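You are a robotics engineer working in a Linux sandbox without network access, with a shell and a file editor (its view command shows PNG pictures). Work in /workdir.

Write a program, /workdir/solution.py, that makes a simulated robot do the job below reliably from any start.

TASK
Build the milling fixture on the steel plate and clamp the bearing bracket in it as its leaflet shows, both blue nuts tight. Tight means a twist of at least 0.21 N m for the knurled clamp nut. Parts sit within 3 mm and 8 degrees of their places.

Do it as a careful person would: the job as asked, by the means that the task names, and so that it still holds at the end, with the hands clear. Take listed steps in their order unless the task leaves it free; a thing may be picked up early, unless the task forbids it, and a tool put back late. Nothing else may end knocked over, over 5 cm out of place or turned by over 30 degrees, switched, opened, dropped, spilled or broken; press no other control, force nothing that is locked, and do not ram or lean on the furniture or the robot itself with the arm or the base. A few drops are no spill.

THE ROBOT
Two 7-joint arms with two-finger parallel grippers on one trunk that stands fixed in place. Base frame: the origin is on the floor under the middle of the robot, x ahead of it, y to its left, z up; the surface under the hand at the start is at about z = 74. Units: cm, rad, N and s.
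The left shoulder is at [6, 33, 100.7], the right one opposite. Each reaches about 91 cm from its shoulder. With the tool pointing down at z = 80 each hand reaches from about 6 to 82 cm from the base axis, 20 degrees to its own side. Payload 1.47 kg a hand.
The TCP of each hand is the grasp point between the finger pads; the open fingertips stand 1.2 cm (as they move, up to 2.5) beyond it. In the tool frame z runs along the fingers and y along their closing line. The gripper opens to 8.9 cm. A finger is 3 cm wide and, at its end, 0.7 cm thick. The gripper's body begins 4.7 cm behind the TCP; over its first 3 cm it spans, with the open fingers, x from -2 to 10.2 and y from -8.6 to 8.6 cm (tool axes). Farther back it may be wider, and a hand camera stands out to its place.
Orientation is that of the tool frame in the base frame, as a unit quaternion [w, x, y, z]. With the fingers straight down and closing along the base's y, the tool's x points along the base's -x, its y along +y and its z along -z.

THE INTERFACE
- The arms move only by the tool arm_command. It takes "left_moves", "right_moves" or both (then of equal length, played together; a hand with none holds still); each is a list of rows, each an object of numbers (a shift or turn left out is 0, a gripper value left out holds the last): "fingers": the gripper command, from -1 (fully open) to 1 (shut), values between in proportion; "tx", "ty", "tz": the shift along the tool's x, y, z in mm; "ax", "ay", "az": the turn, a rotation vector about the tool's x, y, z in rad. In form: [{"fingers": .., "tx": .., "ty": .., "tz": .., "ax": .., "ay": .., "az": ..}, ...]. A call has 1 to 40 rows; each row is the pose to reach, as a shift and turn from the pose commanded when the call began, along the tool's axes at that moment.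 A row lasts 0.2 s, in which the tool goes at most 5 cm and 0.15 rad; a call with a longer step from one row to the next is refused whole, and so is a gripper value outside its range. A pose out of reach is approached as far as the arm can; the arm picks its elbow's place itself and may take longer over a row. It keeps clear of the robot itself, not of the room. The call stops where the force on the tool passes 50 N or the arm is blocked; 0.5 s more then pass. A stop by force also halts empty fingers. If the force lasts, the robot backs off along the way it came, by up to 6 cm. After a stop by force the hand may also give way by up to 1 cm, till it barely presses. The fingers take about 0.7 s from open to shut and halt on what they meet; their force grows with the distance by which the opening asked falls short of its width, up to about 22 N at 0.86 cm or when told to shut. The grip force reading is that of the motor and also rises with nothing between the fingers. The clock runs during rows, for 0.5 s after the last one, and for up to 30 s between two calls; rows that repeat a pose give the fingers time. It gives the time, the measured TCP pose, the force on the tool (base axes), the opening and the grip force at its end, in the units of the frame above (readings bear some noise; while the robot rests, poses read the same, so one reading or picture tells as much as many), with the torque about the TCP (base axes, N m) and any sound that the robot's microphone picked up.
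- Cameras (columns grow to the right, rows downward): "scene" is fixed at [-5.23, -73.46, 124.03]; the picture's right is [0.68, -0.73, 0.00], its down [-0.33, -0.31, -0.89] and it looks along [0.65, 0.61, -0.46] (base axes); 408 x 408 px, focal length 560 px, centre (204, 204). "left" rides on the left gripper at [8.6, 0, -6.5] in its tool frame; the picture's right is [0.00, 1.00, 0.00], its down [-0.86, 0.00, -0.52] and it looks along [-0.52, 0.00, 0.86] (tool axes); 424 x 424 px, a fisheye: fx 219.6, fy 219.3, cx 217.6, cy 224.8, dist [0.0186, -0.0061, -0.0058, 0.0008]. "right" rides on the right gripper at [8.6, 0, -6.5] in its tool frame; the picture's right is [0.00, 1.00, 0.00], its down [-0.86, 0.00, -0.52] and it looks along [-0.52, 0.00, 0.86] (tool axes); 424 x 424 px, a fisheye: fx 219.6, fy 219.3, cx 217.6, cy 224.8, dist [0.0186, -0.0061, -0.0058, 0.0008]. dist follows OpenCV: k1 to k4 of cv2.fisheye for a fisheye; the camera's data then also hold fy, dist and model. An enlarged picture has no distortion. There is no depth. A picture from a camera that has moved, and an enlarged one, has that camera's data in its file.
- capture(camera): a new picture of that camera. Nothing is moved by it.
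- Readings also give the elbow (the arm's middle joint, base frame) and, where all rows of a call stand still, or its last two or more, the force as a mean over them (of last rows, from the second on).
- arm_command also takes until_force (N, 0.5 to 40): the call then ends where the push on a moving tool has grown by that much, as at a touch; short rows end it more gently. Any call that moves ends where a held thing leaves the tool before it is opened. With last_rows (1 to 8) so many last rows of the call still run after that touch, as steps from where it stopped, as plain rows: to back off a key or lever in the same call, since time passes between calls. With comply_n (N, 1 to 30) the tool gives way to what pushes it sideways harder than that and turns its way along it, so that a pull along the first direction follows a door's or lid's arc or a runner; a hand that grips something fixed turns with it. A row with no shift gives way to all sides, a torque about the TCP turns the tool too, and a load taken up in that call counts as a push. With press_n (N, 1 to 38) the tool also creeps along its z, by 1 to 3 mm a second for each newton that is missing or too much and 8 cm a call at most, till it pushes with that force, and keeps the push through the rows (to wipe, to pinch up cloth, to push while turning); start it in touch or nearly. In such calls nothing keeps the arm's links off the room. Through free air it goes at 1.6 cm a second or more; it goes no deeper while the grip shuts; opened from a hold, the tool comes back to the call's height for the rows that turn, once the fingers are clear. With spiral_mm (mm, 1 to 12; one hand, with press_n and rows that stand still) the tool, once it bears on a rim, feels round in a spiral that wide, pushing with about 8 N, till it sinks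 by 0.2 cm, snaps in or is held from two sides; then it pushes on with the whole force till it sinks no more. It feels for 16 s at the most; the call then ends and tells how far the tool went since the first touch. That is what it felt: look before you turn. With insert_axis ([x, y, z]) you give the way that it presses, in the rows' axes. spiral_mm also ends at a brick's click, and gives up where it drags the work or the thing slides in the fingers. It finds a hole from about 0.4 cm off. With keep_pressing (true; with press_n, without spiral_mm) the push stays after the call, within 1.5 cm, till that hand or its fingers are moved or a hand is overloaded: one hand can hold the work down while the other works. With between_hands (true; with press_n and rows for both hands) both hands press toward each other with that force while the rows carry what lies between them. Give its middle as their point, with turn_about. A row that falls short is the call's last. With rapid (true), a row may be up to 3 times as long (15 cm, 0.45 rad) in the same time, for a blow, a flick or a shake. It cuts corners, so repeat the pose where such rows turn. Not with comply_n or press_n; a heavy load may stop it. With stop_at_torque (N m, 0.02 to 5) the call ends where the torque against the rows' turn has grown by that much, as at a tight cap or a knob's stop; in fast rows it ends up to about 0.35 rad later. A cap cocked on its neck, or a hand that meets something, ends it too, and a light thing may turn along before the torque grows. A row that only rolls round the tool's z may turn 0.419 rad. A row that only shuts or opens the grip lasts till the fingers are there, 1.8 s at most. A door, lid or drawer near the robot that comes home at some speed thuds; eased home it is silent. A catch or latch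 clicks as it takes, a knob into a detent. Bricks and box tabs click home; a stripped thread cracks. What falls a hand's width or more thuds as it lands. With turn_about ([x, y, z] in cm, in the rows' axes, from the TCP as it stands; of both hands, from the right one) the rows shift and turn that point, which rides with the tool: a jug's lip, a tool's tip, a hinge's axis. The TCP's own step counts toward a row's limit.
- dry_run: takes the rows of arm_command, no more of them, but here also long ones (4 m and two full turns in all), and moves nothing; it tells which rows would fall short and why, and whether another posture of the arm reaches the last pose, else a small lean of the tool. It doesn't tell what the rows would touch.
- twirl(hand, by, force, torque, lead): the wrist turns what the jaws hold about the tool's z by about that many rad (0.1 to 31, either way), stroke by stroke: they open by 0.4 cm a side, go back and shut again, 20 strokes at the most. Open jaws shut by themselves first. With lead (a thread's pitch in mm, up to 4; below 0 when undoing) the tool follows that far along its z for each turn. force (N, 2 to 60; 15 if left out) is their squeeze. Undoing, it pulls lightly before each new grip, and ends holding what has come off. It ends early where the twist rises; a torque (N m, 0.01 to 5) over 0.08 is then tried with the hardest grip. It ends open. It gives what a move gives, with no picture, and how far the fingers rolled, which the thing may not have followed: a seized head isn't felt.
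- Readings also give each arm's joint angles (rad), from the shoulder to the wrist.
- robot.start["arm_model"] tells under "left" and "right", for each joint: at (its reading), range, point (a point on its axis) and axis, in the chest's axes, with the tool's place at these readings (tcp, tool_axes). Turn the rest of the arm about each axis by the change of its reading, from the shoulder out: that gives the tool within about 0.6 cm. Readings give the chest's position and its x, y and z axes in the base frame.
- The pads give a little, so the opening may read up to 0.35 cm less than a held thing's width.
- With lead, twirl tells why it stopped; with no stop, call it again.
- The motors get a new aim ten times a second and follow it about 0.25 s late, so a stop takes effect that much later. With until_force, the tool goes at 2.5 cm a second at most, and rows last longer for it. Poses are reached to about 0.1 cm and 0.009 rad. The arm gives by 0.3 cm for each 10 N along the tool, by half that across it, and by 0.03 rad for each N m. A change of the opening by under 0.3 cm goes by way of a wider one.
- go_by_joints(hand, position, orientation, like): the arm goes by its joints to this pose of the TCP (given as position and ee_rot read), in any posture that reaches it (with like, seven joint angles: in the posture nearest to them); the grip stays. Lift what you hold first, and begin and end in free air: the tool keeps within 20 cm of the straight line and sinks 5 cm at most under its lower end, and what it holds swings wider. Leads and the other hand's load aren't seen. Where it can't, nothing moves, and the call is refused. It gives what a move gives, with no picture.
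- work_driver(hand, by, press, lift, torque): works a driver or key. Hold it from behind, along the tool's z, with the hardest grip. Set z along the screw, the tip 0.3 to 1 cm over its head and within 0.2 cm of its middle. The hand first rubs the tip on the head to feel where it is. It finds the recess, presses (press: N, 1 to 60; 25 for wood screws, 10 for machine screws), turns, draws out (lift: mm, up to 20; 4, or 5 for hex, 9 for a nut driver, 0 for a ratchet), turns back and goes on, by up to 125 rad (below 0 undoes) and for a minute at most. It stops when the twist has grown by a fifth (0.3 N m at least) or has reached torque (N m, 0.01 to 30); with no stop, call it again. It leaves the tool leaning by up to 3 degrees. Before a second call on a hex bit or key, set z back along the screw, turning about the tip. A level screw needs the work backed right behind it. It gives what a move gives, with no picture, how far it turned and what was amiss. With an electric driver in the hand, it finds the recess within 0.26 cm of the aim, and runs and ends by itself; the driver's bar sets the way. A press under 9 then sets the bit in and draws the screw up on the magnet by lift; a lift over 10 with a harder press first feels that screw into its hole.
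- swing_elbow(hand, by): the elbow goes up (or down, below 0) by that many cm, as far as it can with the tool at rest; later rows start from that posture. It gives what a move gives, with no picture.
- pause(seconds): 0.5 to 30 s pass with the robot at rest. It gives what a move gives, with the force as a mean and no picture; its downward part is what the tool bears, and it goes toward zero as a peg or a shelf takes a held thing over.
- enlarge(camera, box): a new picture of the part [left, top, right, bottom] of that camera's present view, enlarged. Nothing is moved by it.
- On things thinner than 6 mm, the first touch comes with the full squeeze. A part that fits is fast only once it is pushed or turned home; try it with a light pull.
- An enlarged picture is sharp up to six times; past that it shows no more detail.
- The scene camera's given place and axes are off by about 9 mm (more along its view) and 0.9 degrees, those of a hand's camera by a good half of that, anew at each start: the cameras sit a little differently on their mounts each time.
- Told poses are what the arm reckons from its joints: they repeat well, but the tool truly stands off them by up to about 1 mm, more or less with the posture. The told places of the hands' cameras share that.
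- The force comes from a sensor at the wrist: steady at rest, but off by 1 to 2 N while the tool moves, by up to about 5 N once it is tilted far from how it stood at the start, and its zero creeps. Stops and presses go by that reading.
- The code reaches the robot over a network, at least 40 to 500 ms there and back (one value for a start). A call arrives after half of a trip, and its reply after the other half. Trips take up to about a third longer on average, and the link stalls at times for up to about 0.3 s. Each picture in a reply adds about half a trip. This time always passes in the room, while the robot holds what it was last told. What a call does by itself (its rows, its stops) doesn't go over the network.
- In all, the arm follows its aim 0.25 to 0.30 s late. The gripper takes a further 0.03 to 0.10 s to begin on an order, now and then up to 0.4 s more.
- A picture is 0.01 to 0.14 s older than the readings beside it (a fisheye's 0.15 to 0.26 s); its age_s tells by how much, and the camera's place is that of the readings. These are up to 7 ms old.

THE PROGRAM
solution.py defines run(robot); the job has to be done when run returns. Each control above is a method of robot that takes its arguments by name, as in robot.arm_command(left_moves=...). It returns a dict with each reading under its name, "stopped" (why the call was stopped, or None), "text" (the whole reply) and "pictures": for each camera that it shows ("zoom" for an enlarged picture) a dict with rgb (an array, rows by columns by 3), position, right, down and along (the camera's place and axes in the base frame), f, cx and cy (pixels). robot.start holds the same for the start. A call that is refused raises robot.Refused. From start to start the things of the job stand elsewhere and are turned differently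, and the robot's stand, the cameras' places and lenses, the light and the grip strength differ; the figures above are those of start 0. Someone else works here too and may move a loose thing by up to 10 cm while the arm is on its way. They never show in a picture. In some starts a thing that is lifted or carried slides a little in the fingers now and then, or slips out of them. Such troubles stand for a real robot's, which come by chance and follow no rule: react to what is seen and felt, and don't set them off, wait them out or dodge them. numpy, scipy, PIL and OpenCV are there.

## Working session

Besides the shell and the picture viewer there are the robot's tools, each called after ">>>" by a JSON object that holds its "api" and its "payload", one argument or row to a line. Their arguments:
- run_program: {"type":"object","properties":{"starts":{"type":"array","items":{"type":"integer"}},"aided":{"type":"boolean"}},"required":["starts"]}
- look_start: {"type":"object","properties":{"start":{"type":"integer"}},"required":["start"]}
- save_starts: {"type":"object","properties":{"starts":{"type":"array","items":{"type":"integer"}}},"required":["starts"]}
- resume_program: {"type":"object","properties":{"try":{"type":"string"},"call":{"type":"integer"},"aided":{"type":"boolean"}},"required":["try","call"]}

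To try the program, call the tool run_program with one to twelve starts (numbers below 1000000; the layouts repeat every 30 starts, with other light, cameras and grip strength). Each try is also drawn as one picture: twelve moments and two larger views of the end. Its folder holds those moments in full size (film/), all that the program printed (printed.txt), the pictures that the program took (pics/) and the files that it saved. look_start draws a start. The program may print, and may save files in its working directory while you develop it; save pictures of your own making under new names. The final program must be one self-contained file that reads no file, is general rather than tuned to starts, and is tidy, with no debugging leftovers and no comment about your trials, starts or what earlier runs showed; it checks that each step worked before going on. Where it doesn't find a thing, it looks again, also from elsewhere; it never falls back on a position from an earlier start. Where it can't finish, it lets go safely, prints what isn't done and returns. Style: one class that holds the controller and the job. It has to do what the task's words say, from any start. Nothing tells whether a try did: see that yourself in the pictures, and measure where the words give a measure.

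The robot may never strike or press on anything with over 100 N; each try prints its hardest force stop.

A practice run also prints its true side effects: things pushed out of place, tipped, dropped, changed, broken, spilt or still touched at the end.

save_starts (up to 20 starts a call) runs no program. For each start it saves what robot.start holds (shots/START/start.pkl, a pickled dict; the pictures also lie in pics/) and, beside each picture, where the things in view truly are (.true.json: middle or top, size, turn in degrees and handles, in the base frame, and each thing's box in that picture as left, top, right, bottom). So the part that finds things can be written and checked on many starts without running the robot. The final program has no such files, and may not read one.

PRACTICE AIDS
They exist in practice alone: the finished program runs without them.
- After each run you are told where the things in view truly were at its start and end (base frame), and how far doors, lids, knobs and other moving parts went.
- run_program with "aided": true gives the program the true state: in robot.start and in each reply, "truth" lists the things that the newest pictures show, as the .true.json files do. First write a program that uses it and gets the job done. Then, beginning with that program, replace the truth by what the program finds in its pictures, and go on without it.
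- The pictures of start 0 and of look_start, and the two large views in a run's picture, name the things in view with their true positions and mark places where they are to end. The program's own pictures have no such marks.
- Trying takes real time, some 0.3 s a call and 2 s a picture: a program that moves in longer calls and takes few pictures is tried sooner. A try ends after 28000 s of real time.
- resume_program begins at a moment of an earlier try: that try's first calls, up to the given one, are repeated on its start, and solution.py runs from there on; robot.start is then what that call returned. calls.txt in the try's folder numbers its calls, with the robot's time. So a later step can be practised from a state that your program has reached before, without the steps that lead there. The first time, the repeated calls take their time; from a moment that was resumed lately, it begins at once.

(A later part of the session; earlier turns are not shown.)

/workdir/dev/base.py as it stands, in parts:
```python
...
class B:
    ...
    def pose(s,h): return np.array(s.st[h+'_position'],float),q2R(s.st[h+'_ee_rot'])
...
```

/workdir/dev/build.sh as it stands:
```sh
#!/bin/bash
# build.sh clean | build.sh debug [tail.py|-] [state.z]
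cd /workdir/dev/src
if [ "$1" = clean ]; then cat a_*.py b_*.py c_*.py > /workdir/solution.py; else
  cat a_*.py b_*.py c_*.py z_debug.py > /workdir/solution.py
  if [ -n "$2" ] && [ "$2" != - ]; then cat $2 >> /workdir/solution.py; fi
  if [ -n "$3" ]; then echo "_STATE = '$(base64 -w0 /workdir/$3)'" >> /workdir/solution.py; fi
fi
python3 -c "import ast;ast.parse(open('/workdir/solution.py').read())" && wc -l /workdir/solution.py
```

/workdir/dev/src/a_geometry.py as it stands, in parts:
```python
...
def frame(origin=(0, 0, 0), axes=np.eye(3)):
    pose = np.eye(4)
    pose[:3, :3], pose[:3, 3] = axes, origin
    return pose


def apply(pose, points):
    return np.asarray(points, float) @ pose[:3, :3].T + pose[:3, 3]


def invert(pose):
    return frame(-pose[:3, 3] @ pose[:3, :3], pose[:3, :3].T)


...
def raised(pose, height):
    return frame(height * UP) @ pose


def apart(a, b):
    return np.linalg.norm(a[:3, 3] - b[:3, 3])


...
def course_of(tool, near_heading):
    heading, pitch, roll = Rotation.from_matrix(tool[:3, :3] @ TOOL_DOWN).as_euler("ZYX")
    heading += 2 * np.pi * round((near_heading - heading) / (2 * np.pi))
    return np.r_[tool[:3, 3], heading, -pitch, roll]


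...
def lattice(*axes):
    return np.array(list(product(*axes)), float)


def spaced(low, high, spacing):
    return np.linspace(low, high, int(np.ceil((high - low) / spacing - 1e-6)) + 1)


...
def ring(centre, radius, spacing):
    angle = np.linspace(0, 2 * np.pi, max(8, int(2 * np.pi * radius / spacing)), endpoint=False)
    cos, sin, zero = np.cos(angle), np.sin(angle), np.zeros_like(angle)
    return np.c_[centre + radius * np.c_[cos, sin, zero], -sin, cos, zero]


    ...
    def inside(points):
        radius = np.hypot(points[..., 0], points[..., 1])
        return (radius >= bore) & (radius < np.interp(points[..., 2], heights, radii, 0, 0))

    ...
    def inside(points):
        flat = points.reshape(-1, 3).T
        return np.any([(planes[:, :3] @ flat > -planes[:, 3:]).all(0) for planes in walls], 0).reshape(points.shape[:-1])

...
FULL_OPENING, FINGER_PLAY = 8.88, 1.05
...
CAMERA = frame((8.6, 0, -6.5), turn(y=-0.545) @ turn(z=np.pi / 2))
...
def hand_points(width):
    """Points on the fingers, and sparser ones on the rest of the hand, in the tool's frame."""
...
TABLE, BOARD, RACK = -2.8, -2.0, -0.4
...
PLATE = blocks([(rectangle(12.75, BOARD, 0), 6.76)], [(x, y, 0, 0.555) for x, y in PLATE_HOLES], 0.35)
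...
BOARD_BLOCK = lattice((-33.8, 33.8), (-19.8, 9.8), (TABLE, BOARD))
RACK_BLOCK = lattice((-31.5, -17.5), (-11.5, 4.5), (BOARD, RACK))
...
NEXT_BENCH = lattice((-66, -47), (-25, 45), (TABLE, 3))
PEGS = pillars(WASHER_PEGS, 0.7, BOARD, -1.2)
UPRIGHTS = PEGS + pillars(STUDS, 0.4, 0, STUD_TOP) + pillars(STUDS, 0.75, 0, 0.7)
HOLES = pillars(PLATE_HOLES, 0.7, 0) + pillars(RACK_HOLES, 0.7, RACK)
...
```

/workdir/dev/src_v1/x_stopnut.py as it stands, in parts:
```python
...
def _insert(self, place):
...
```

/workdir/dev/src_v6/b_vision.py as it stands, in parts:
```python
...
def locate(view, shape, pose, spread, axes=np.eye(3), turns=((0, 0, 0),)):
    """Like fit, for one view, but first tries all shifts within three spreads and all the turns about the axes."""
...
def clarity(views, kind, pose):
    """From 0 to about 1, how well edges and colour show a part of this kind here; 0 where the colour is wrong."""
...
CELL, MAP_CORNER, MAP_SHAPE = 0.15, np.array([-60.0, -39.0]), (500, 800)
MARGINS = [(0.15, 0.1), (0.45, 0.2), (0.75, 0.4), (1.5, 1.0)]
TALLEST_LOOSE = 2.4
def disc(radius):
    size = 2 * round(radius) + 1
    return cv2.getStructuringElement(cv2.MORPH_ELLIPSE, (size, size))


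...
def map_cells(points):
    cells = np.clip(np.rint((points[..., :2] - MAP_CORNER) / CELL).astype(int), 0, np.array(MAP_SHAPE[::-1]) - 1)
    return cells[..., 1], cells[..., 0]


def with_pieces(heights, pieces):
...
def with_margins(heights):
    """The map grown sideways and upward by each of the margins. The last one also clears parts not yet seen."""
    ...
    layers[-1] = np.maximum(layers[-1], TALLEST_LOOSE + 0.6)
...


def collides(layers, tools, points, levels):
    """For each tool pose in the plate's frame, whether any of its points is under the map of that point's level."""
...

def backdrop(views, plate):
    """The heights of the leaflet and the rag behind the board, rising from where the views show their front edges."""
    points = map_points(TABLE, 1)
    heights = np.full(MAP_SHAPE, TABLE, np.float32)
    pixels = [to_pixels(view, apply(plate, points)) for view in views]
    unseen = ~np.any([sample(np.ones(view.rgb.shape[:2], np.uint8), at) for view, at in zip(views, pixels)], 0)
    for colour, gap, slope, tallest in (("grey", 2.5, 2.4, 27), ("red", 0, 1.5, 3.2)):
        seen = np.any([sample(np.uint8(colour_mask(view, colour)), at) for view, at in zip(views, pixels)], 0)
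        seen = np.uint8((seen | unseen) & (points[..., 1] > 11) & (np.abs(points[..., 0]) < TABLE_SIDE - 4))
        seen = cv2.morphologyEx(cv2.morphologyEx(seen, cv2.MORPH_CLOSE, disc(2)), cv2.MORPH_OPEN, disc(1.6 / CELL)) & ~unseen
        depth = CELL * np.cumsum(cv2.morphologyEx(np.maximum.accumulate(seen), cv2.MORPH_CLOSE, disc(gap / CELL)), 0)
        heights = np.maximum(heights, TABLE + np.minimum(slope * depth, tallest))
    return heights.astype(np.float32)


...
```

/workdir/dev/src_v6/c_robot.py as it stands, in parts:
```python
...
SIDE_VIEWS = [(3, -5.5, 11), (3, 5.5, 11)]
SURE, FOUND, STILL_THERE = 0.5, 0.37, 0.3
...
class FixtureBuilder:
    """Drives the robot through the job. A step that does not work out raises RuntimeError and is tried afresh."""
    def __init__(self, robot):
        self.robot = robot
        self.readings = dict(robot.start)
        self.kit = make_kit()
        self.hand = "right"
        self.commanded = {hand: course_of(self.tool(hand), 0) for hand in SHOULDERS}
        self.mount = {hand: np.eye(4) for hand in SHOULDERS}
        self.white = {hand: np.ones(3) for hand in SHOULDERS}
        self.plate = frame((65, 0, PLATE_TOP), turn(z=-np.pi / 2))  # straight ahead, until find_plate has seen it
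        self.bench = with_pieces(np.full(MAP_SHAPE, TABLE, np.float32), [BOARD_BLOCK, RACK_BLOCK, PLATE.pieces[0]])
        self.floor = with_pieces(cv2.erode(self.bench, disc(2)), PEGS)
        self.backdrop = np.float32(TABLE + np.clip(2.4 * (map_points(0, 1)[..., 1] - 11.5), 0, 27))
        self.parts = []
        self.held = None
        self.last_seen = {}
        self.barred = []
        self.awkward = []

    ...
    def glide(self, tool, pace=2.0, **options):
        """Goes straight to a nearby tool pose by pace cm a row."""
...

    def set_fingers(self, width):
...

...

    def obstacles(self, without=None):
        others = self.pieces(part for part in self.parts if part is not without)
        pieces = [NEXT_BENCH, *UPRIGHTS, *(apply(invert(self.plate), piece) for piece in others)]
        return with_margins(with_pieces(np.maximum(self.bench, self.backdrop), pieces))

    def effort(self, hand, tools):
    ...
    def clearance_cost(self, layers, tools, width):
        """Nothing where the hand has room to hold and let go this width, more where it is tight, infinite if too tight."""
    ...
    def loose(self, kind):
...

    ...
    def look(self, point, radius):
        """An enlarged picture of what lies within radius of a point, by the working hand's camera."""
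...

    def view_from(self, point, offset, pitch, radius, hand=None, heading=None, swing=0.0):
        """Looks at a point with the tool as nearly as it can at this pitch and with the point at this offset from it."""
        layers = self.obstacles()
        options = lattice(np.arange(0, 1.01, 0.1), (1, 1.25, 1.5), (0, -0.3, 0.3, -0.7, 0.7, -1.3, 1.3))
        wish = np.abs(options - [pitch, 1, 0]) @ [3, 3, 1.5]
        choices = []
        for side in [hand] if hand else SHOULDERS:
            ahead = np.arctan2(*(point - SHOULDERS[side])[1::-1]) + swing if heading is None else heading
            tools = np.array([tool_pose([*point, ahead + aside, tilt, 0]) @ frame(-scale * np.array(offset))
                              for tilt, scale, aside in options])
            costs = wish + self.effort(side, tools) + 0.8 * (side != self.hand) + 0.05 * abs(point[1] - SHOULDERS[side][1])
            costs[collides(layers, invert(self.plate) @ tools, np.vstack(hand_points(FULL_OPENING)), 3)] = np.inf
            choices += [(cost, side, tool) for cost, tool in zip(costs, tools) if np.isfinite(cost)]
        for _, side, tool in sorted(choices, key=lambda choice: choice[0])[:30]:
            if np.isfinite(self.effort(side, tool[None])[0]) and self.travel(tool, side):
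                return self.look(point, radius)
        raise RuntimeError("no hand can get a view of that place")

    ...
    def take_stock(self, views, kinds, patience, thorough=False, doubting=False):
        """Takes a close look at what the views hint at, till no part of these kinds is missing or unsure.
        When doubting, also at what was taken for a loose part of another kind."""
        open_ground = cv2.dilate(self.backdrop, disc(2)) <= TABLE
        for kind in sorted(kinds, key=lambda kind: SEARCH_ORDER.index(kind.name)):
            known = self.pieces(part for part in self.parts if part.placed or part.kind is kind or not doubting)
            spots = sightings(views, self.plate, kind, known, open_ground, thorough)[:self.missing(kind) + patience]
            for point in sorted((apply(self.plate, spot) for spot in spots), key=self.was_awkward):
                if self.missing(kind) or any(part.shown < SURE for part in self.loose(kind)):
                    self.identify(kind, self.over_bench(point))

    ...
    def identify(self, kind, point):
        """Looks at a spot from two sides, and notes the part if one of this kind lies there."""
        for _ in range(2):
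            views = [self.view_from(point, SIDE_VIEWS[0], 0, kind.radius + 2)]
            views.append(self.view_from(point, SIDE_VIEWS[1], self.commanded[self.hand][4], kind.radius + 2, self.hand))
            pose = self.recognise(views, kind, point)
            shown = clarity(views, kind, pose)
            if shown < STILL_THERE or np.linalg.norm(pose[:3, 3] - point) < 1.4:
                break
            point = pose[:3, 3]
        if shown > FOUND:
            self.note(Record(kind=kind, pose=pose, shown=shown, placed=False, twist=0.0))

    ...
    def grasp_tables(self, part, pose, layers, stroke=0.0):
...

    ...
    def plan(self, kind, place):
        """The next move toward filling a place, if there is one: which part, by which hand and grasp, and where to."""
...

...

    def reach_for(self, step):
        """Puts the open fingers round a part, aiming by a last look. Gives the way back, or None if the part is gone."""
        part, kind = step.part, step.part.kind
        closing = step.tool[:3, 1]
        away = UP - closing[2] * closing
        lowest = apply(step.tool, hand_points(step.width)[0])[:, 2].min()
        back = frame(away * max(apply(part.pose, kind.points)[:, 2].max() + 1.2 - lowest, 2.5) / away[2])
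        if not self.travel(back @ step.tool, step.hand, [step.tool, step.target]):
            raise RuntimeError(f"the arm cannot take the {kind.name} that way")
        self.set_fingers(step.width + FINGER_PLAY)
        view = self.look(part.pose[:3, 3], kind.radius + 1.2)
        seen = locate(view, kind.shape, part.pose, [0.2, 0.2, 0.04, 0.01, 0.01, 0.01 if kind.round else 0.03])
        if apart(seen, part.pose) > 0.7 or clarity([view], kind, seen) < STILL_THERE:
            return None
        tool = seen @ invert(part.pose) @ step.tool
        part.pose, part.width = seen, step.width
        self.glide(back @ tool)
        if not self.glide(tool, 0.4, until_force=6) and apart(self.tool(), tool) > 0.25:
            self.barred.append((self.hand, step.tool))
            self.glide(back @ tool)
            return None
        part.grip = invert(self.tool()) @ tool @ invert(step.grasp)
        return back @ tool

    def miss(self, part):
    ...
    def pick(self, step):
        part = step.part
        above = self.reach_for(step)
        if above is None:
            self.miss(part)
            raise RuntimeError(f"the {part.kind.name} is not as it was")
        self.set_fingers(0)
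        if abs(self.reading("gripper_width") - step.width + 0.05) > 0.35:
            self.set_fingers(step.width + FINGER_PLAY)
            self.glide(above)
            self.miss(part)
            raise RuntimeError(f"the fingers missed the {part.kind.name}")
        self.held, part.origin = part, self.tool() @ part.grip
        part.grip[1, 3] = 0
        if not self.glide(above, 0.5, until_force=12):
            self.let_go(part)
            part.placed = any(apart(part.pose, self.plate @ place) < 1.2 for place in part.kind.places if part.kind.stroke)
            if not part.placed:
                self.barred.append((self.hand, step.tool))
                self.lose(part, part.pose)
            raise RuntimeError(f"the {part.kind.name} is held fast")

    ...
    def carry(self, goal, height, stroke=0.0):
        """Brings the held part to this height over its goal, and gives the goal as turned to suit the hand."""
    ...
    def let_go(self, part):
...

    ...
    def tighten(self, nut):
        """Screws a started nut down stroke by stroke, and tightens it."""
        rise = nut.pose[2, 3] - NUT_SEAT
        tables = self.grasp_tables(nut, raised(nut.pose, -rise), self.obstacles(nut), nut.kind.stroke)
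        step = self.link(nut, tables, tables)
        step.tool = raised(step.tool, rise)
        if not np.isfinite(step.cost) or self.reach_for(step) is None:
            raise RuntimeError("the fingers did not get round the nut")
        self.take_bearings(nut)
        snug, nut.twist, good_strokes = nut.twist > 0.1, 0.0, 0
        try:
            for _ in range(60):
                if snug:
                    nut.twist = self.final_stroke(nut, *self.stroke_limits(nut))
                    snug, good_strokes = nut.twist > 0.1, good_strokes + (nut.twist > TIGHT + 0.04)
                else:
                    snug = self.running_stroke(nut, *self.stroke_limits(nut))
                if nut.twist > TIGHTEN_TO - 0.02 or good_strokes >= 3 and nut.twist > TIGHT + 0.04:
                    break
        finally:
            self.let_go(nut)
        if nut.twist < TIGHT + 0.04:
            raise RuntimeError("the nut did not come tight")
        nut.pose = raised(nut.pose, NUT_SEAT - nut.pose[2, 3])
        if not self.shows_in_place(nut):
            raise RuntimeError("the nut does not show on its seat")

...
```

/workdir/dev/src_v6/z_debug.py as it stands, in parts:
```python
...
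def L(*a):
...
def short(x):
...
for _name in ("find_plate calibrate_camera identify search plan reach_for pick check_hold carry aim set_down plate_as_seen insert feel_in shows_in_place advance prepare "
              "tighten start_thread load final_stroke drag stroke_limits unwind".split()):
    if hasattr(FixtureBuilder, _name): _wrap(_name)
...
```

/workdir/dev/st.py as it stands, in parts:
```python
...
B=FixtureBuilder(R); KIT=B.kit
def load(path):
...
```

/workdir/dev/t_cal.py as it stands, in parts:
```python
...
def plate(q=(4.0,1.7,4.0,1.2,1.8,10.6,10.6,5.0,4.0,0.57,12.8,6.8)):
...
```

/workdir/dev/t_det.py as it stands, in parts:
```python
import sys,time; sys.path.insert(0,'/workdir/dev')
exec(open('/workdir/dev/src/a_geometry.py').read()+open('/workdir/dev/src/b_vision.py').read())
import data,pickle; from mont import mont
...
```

```bash
cd /workdir && python3 - <<'E'
def rep(a,b):
    global s
    assert s.count(a)==1,(a,s.count(a)); s=s.replace(a,b)
p='dev/src/b_vision.py'; s=open(p).read()
rep('''MARGINS = [''','''BARE_TABLE = np.full(MAP_SHAPE, TABLE, np.float32)
MARGINS = [''')
rep('''    heights = np.full(MAP_SHAPE, TABLE, np.float32)
    pixels''','''    heights = BARE_TABLE
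    pixels''')
rep('''def backdrop(views, plate):''','''def hidden_share(heights, points, eyes):
    """For each eye, the share of the points that the heights hide from it."""
    rays = points[:, None] + (eyes[:, None, None] - points[:, None]) * spaced(0.02, 0.6, 0.02)[:, None]
    return (rays[..., 2] < heights[map_cells(rays)]).any(2).mean(1)


def backdrop(views, plate):''')
open(p,'w').write(s)

p='dev/src/c_robot.py'; s=open(p).read()
rep('''        self.bench = with_pieces(np.full(MAP_SHAPE, TABLE, np.float32), [BOARD_BLOCK, RACK_BLOCK, PLATE.pieces[0]])
        self.floor = with_pieces(cv2.erode(self.bench, disc(2)), PEGS)
''','''        self.bench = with_pieces(BARE_TABLE, [BOARD_BLOCK, RACK_BLOCK, PLATE.pieces[0]])
        self.floor = with_pieces(cv2.erode(self.bench, disc(2)), PEGS)
        self.floor[with_pieces(BARE_TABLE, HOLES) > TABLE] = BOARD
''')
rep('''    def obstacles(self, without=None):
        others = self.pieces(part for part in self.parts if part is not without)
        pieces = [NEXT_BENCH, *UPRIGHTS, *(apply(invert(self.plate), piece) for piece in others)]
        return with_margins(with_pieces(np.maximum(self.bench, self.backdrop), pieces))
''','''    def heights_of(self, parts, ground=BARE_TABLE):
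        return with_pieces(ground, [apply(invert(self.plate), piece) for piece in self.pieces(parts)])

    def obstacles(self, without=None):
        ground = with_pieces(np.maximum(self.bench, self.backdrop), [NEXT_BENCH, *UPRIGHTS])
        return with_margins(self.heights_of((part for part in self.parts if part is not without), ground))

    def roofs(self):
        """The placed parts that a dropped one may come to lie on or under."""
        return [part for part in self.parts if part.placed and not part.kind.round]

    def hidden(self, points, tools, without=None):
        """For each tool pose, the share of the points that placed parts hide from the hand's camera."""
        heights = self.heights_of(part for part in self.parts if part.placed and part is not without)
        return hidden_share(heights, apply(invert(self.plate), points), (invert(self.plate) @ tools @ CAMERA)[:, :3, 3])
''')
rep('''    def view_from(self, point, offset, pitch, radius, hand=None, heading=None, swing=0.0):
        """Looks at a point with the tool as nearly as it can at this pitch and with the point at this offset from it."""
''','''    def view_from(self, point, offset, pitch, radius, hand=None, heading=None, swing=0.0, wanted=None):
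        """Looks at a point with the tool as nearly as it can at this pitch and with the point at this offset from it,
        and so that no placed part hides the wanted points."""
''')
rep('''            costs[collides(layers, invert(self.plate) @ tools, np.vstack(hand_points(FULL_OPENING)), 3)] = np.inf
''','''            if wanted is not None:
                costs += 10 * self.hidden(wanted, tools)
            costs[collides(layers, invert(self.plate) @ tools, np.vstack(hand_points(FULL_OPENING)), 3)] = np.inf
''')
rep('''            known = self.pieces(part for part in self.parts if part.placed or part.kind is kind or not doubting)
''','''            bearers = [] if kind.colour == "steel" else [roof.kind.name for roof in self.roofs()]
            known = self.pieces(part for part in self.parts if part.kind is kind
                                or (part.placed or not doubting) and part.kind.name not in bearers)
''')
rep('''            views = [self.view_from(point, SIDE_VIEWS[0], 0, kind.radius + 2)]
            views.append(self.view_from(point, SIDE_VIEWS[1], self.commanded[self.hand][4], kind.radius + 2, self.hand))
''','''            radius, wanted = kind.radius + 2, ring(point, 0.8, 0.3)[:, :3]
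            views = [self.view_from(point, SIDE_VIEWS[0], 0, radius, wanted=wanted)]
            views.append(self.view_from(point, SIDE_VIEWS[1], self.commanded[self.hand][4], radius, self.hand, wanted=wanted))
''')
rep('''        view = self.look(part.pose[:3, 3], kind.radius + 1.2)
        seen = locate(view, kind.shape, part.pose, [0.2, 0.2, 0.04, 0.01, 0.01, 0.01 if kind.round else 0.03])
        if apart(seen, part.pose) > 0.7 or clarity([view], kind, seen) < STILL_THERE:
            return None
        tool = seen @ invert(part.pose) @ step.tool
        part.pose, part.width = seen, step.width
        self.glide(back @ tool)
        if not self.glide(tool, 0.4, until_force=6) and apart(self.tool(), tool) > 0.25:
            self.barred.append((self.hand, step.tool))
            self.glide(back @ tool)
            return None
        part.grip = invert(self.tool()) @ tool @ invert(step.grasp)
        return back @ tool
''','''        seen = self.last_look(part)
        if seen is not None:
            tool = seen @ invert(part.pose) @ step.tool
            part.pose, part.width = seen, step.width
            self.glide(back @ tool)
            if self.glide(tool, 0.4, until_force=6) or apart(self.tool(), tool) < 0.25:
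                part.grip = invert(self.tool()) @ tool @ invert(step.grasp)
                return back @ tool
            self.glide(back @ tool)
        self.barred.append((self.hand, step.tool))
        return None

    def way_out(self, part):
        """The least sideways shift that brings the held part out from under a placed one, so that it can be lifted."""
        shifts = np.array([frame(shift) for shift in sorted(lattice(*[spaced(-3, 3, 0.25)] * 2, [0]), key=np.linalg.norm)])
        poses = invert(self.plate) @ shifts @ raised(part.pose, 0.4)
        if not collides(with_margins(self.heights_of(self.roofs())), poses[:1], part.kind.skin, 0)[0]:
            return shifts[0]
        layers = self.obstacles(part)
        room = self.clearance_cost(layers, shifts @ raised(self.tool(), 0.4), part.width)
        return shifts[np.argmin(collides(layers, poses, part.kind.skin, 1) | np.isinf(room))]

    def lift(self, part, above):
        """Lifts the part that the fingers have shut on. Tells whether it came free."""
        start, shift = self.tool(), self.way_out(part)
        if shift[:3, 3].any():
            self.glide(shift @ raised(start, 0.15), 0.2, until_force=6)
            above = frame((*(self.tool() - start)[:2, 3], 0)) @ above
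        return self.glide(above, 0.5, until_force=12)
''')
rep('''    def reach_for(self, step):
''','''    def last_look(self, part):
        """A part's pose by a look from where the hand is, or None if it is not there. If it is hidden, touch has to tell."""
        kind = part.kind
        if self.hidden(apply(part.pose, kind.skin), self.tool()[None], part)[0] > 0.4:
            return part.pose
        view = self.look(part.pose[:3, 3], kind.radius + 1.2)
        seen = locate(view, kind.shape, part.pose, [0.2, 0.2, 0.04, 0.01, 0.01, 0.01 if kind.round else 0.03])
        return seen if apart(seen, part.pose) < 0.7 and clarity([view], kind, seen) > STILL_THERE else None

    def reach_for(self, step):
''')
rep('''        if not self.glide(above, 0.5, until_force=12):
            self.let_go(part)
''','''        if not self.lift(part, above):
            self.let_go(part)
''')
rep('''        if not np.isfinite(step.cost) or self.reach_for(step) is None:
            raise RuntimeError("the fingers did not get round the nut")
''','''        if not np.isfinite(step.cost):
            self.barred = []
            raise RuntimeError("no way to turn the nut was found")
        if self.reach_for(step) is None:
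            raise RuntimeError("the fingers did not get round the nut")
''')
open(p,'w').write(s)
p='dev/src/z_debug.py'; s=open(p).read()
rep('"tighten start_thread','"way_out lift tighten start_thread')
open(p,'w').write(s)
E
cat > dev/src/x_drop.py <<'E'

# stress test: let parts fall over the plate on purpose, no tightening
_rng = np.random.default_rng(); _dropped = set(); _insert = FixtureBuilder.insert; _persist = FixtureBuilder.persist
_P = {"rest pad": .2, "locating pin": .5, "heel post": .25, "bearing bracket": .6, "clamping strap": .6, "thick washer": .9, "clamp nut": .9}
def _drop_insert(self, place):
    part = self.held; key = (part.kind.name, tuple(place[:2, 3]))
    if key not in _dropped:
        _dropped.add(key)
        if _rng.random() < _P[part.kind.name]:
            off = _rng.uniform(-1, 1, 2) * _rng.choice([.6, 2.5, 4, 4]); h = _rng.uniform(8, 11)
            self.carry(self.plate @ frame((*off, h - place[2, 3])) @ place, 0)
            L("!! DROP", short(part.kind), "uv", place[:2, 3] + off, "h %.1f" % h)
            self.set_fingers(part.width + 1.0); self.set_fingers(0)
    return _insert(self, place)
FixtureBuilder.insert = _drop_insert
FixtureBuilder.persist = lambda self, tries, *a: _persist(self, min(tries, 8), *a)
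FixtureBuilder.tighten = lambda self, nut: None
_take = FixtureBuilder.take_stock
def _take2(self, views, kinds, *a, **k):
    if len(kinds) == 1:
        ts = [t for t in _truth.get("now", []) if t["name"].split()[-1] == kinds[0].name.split()[-1]]
        L("  TRUE", [(np.round(apply(invert(self.plate), t["centre"]), 1).tolist(), int(t["tilt"])) for t in ts])
    return _take(self, views, kinds, *a, **k)
FixtureBuilder.take_stock = _take2
E
cat dev/st.py; cat dev/lib.py; grep -n "def reach_for" -A12 dev/src/c_robot.py | head -20
```

```text
import sys,time; sys.path.insert(0,'/workdir/dev')
from lib import *; import pickle,zlib,glob
class R: start=pickle.load(open('/workdir/shots/0/start.pkl','rb'))
B=FixtureBuilder(R); KIT=B.kit
def load(path):
    st=pickle.loads(zlib.decompress(open(path,'rb').read())); st.pop('lens'); st.pop('calls'); held=st.pop('held')
    B.__dict__.update(st); B.backdrop=B.backdrop.astype(np.float32); B.parts=[Record(**dict(p,kind=KIT[p['kind']])) for p in st['parts']]; B.held=None
def first_state(d): return min(glob.glob(d+'/state_*.z'),key=lambda f:int(f.split('_')[-1][:-2]))
def pitches(k,t): return {h:sorted(set(int(round(np.degrees(np.arctan2(g[0,2],-g[2,2])))) for g in k.grasps.tools[np.isfinite(t[h].costs)])) for h in t}
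def diag(part,goal,V=0):
    layers=B.obstacles(part); k=part.kind
    here=B.grasp_tables(part,part.pose,layers); there=B.grasp_tables(part,goal,layers,k.stroke)
    print(k.name,part.pose[:3,3],part.pose[:3,2],'here',pitches(k,here)); print('  there',pitches(k,there))
    for lying in (0,1):
        for r in B.resting_poses(part)[lying]:
            b=B.grasp_tables(part,r,layers); print('  rest',r[:3,3],r[:3,2],'%.1f %.1f'%(B.link(part,here,b).cost,B.link(part,b,there).cost), pitches(k,b) if V else '')
def show_map(name,layers=None):
    H=B.obstacles()[0] if layers is None else layers[0]
    cv2.imwrite(name,cv2.applyColorMap(cv2.flip(np.uint8(np.clip((H+2.9)*28,0,255)),0),cv2.COLORMAP_TURBO))
import json,os
def pics(d):
    out=[]
    for f in sorted(glob.glob(d+'/pics/*zoom.json')):
        j=json.load(open(f)); j['file']=f[:-5]+'.png'; out.append(j)
    return out
def rgb(j): return cv2.imread(j['file'])[...,::-1].copy()
def survey_views(d):
    joints={int(l.split()[0]):l.split()[1] for l in open(d+'/joints.txt')}; vs=[]
    P=pics(d); k=[i for i,j in enumerate(P) if abs(j['along'][1])<0.45 and j['position'][2]>96 and i>=9][:10]
    for j in [P[i] for i in k]:
        n=int(os.path.basename(j['file']).split('_')[0]); h=joints[max(c for c in joints if c<=n)]
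        v=make_view(dict(j,rgb=rgb(j)),np.eye(4),8.88,B.mount[h],B.white[h]); v.tool=v.told@invert(CAMERA); vs.append(v)
    return vs
def cases(d):
    P={(tuple(j['position']),j['f'],j['cx']):j for j in pics(d)}; C=pickle.load(open(d+'/cases.pkl','rb'))
    for c in C:
        c['k']=[k for k in KIT if k.name==c['kind']][0]
        def views(c=c):
            js=[P[tuple(v['key'][0]),v['key'][1],v['key'][2]] for v in c['views']]
            return [make_view(dict(j,rgb=rgb(j)),v['tool'],v['width'],v['mount'],v['white']) for j,v in zip(js,c['views'])]
        c['get']=views
    return C
def draw(v,sh,p):
    im=np.uint8(np.clip(v.rgb[...,::-1],0,255)).copy()
    if p is not None:
        for u in outline(v,sh,p)[1]: cv2.circle(im,(int(u[0]+.5),int(u[1]+.5)),1,(0,255,255),-1)
    return im
import glob
exec(''.join(open(f).read() for f in sorted(glob.glob('/workdir/dev/src/[abc]_*.py'))))
np.set_printoptions(precision=2,suppress=True,linewidth=200)
513:    def reach_for(self, step):
514-        """Puts the open fingers round a part, aiming by a last look. Gives the way back, or None if the part is gone."""
515-        part, kind = step.part, step.part.kind
516-        closing = step.tool[:3, 1]
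517-        away = UP - closing[2] * closing
518-        lowest = apply(step.tool, hand_points(step.width)[0])[:, 2].min()
519-        back = frame(away * max(apply(part.pose, kind.points)[:, 2].max() + 1.2 - lowest, 2.5) / away[2])
520-        if not self.travel(back @ step.tool, step.hand, [step.tool, step.target]):
521-            raise RuntimeError(f"the arm cannot take the {kind.name} that way")
522-        self.set_fingers(step.width + FINGER_PLAY)
523-        seen = self.last_look(part)
524-        if seen is not None:
525-            tool = seen @ invert(part.pose) @ step.tool
```

```bash
cd /workdir && cat > dev/t_under.py <<'E'
from st import *
d='/workdir/runs/017_start188'
fs=sorted(glob.glob(d+'/state_*.z'),key=lambda f:int(f.split('_')[-1][:-2]))
for f in fs:
    load(f)
    if sum(p.placed for p in B.parts)==13: break
print(f,B.plate[:3,3]); B.barred=[]
nut=KIT[6]; part=B.loose(nut)[0]; part.pose=frame((64.9,11.2,77.7)); 
t=time.time(); step=B.plan(nut,nut.places[1]); print(step.cost,step.hand,course_of(step.tool,0),step.rest is None,time.time()-t)
print('hidden',B.hidden(apply(part.pose,nut.skin),raised(step.tool,3.5)[None],part))
B.hand=step.hand; B.tool=lambda hand=None: step.tool; part.width=step.width
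t=time.time(); print('way out',B.way_out(part)[:3,3],time.time()-t)
for kind,z in ((KIT[6],.9),(KIT[5],.3)):
    B.parts=[p for p in B.parts if p.placed and (p.kind is not KIT[6] or kind is KIT[6])]
    part=Record(kind=kind,pose=None,shown=1,placed=False,twist=0); B.parts.append(part); layers=B.obstacles(part)
    print(kind.name)
    for v in np.arange(4.5,-4.6,-.5):
        row=''
        for u in np.arange(0,12.6,1):
            part.pose=B.plate@frame((u,v,z))
            solid=any(o.kind.shape.inside(apply(invert(o.pose)@part.pose,kind.points)).any() for o in B.parts if o is not part) or np.hypot(u-7.4,v)<.75+kind.radius*.8
            if solid: row+='#'; continue
            tb=B.grasp_tables(part,part.pose,layers); row+='.' if any(np.isfinite(x.costs).any() for x in tb.values()) else 'X'
        print('%5.1f'%v,row)
E
cd dev && time python3 t_under.py
```

```text
/workdir/runs/017_start188/state_396.z [67.05  2.06 76.81]
2.176425036294851 left [63.48 11.2  79.65  0.    0.17  0.  ] True 1.595668077468872
hidden [0.74]
way out [-1.   0.5  0. ] 0.15449953079223633
clamp nut
  4.5 .............
  4.0 ######.......
  3.5 #######......
  3.0 #######......
  2.5 #######XX....
  2.0 ########X.##.
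  1.5 #############
  1.0 #############
  0.5 #############
  0.0 #############
 -0.5 #############
 -1.0 #############
 -1.5 #############
 -2.0 ########X.##.
 -2.5 #######XX....
 -3.0 #######......
 -3.5 #######......
 -4.0 ######.......
 -4.5 .............
thick washer
  4.5 .............
  4.0 .............
  3.5 X#XXX........
  3.0 ###XXXXX.....
  2.5 ###XXXXXX....
  2.0 #X##XXXXXXX#.
  1.5 ######X##X###
  1.0 ######X######
  0.5 #############
  0.0 X#X#X########
 -0.5 #XX##########
 -1.0 #XX###X######
 -1.5 #XX###X##X###
 -2.0 #XXXXXXXXXX#.
 -2.5 #XXXXXXXX....
 -3.0 #XXXXXXX.....
 -3.5 XXXXX........
 -4.0 .............
 -4.5 .............
real	1m17.955s
user	1m17.392s
sys	0m0.538s
```

```bash
cd /workdir && dev/build.sh debug x_drop.py
```

```text
1763 /workdir/solution.py
```

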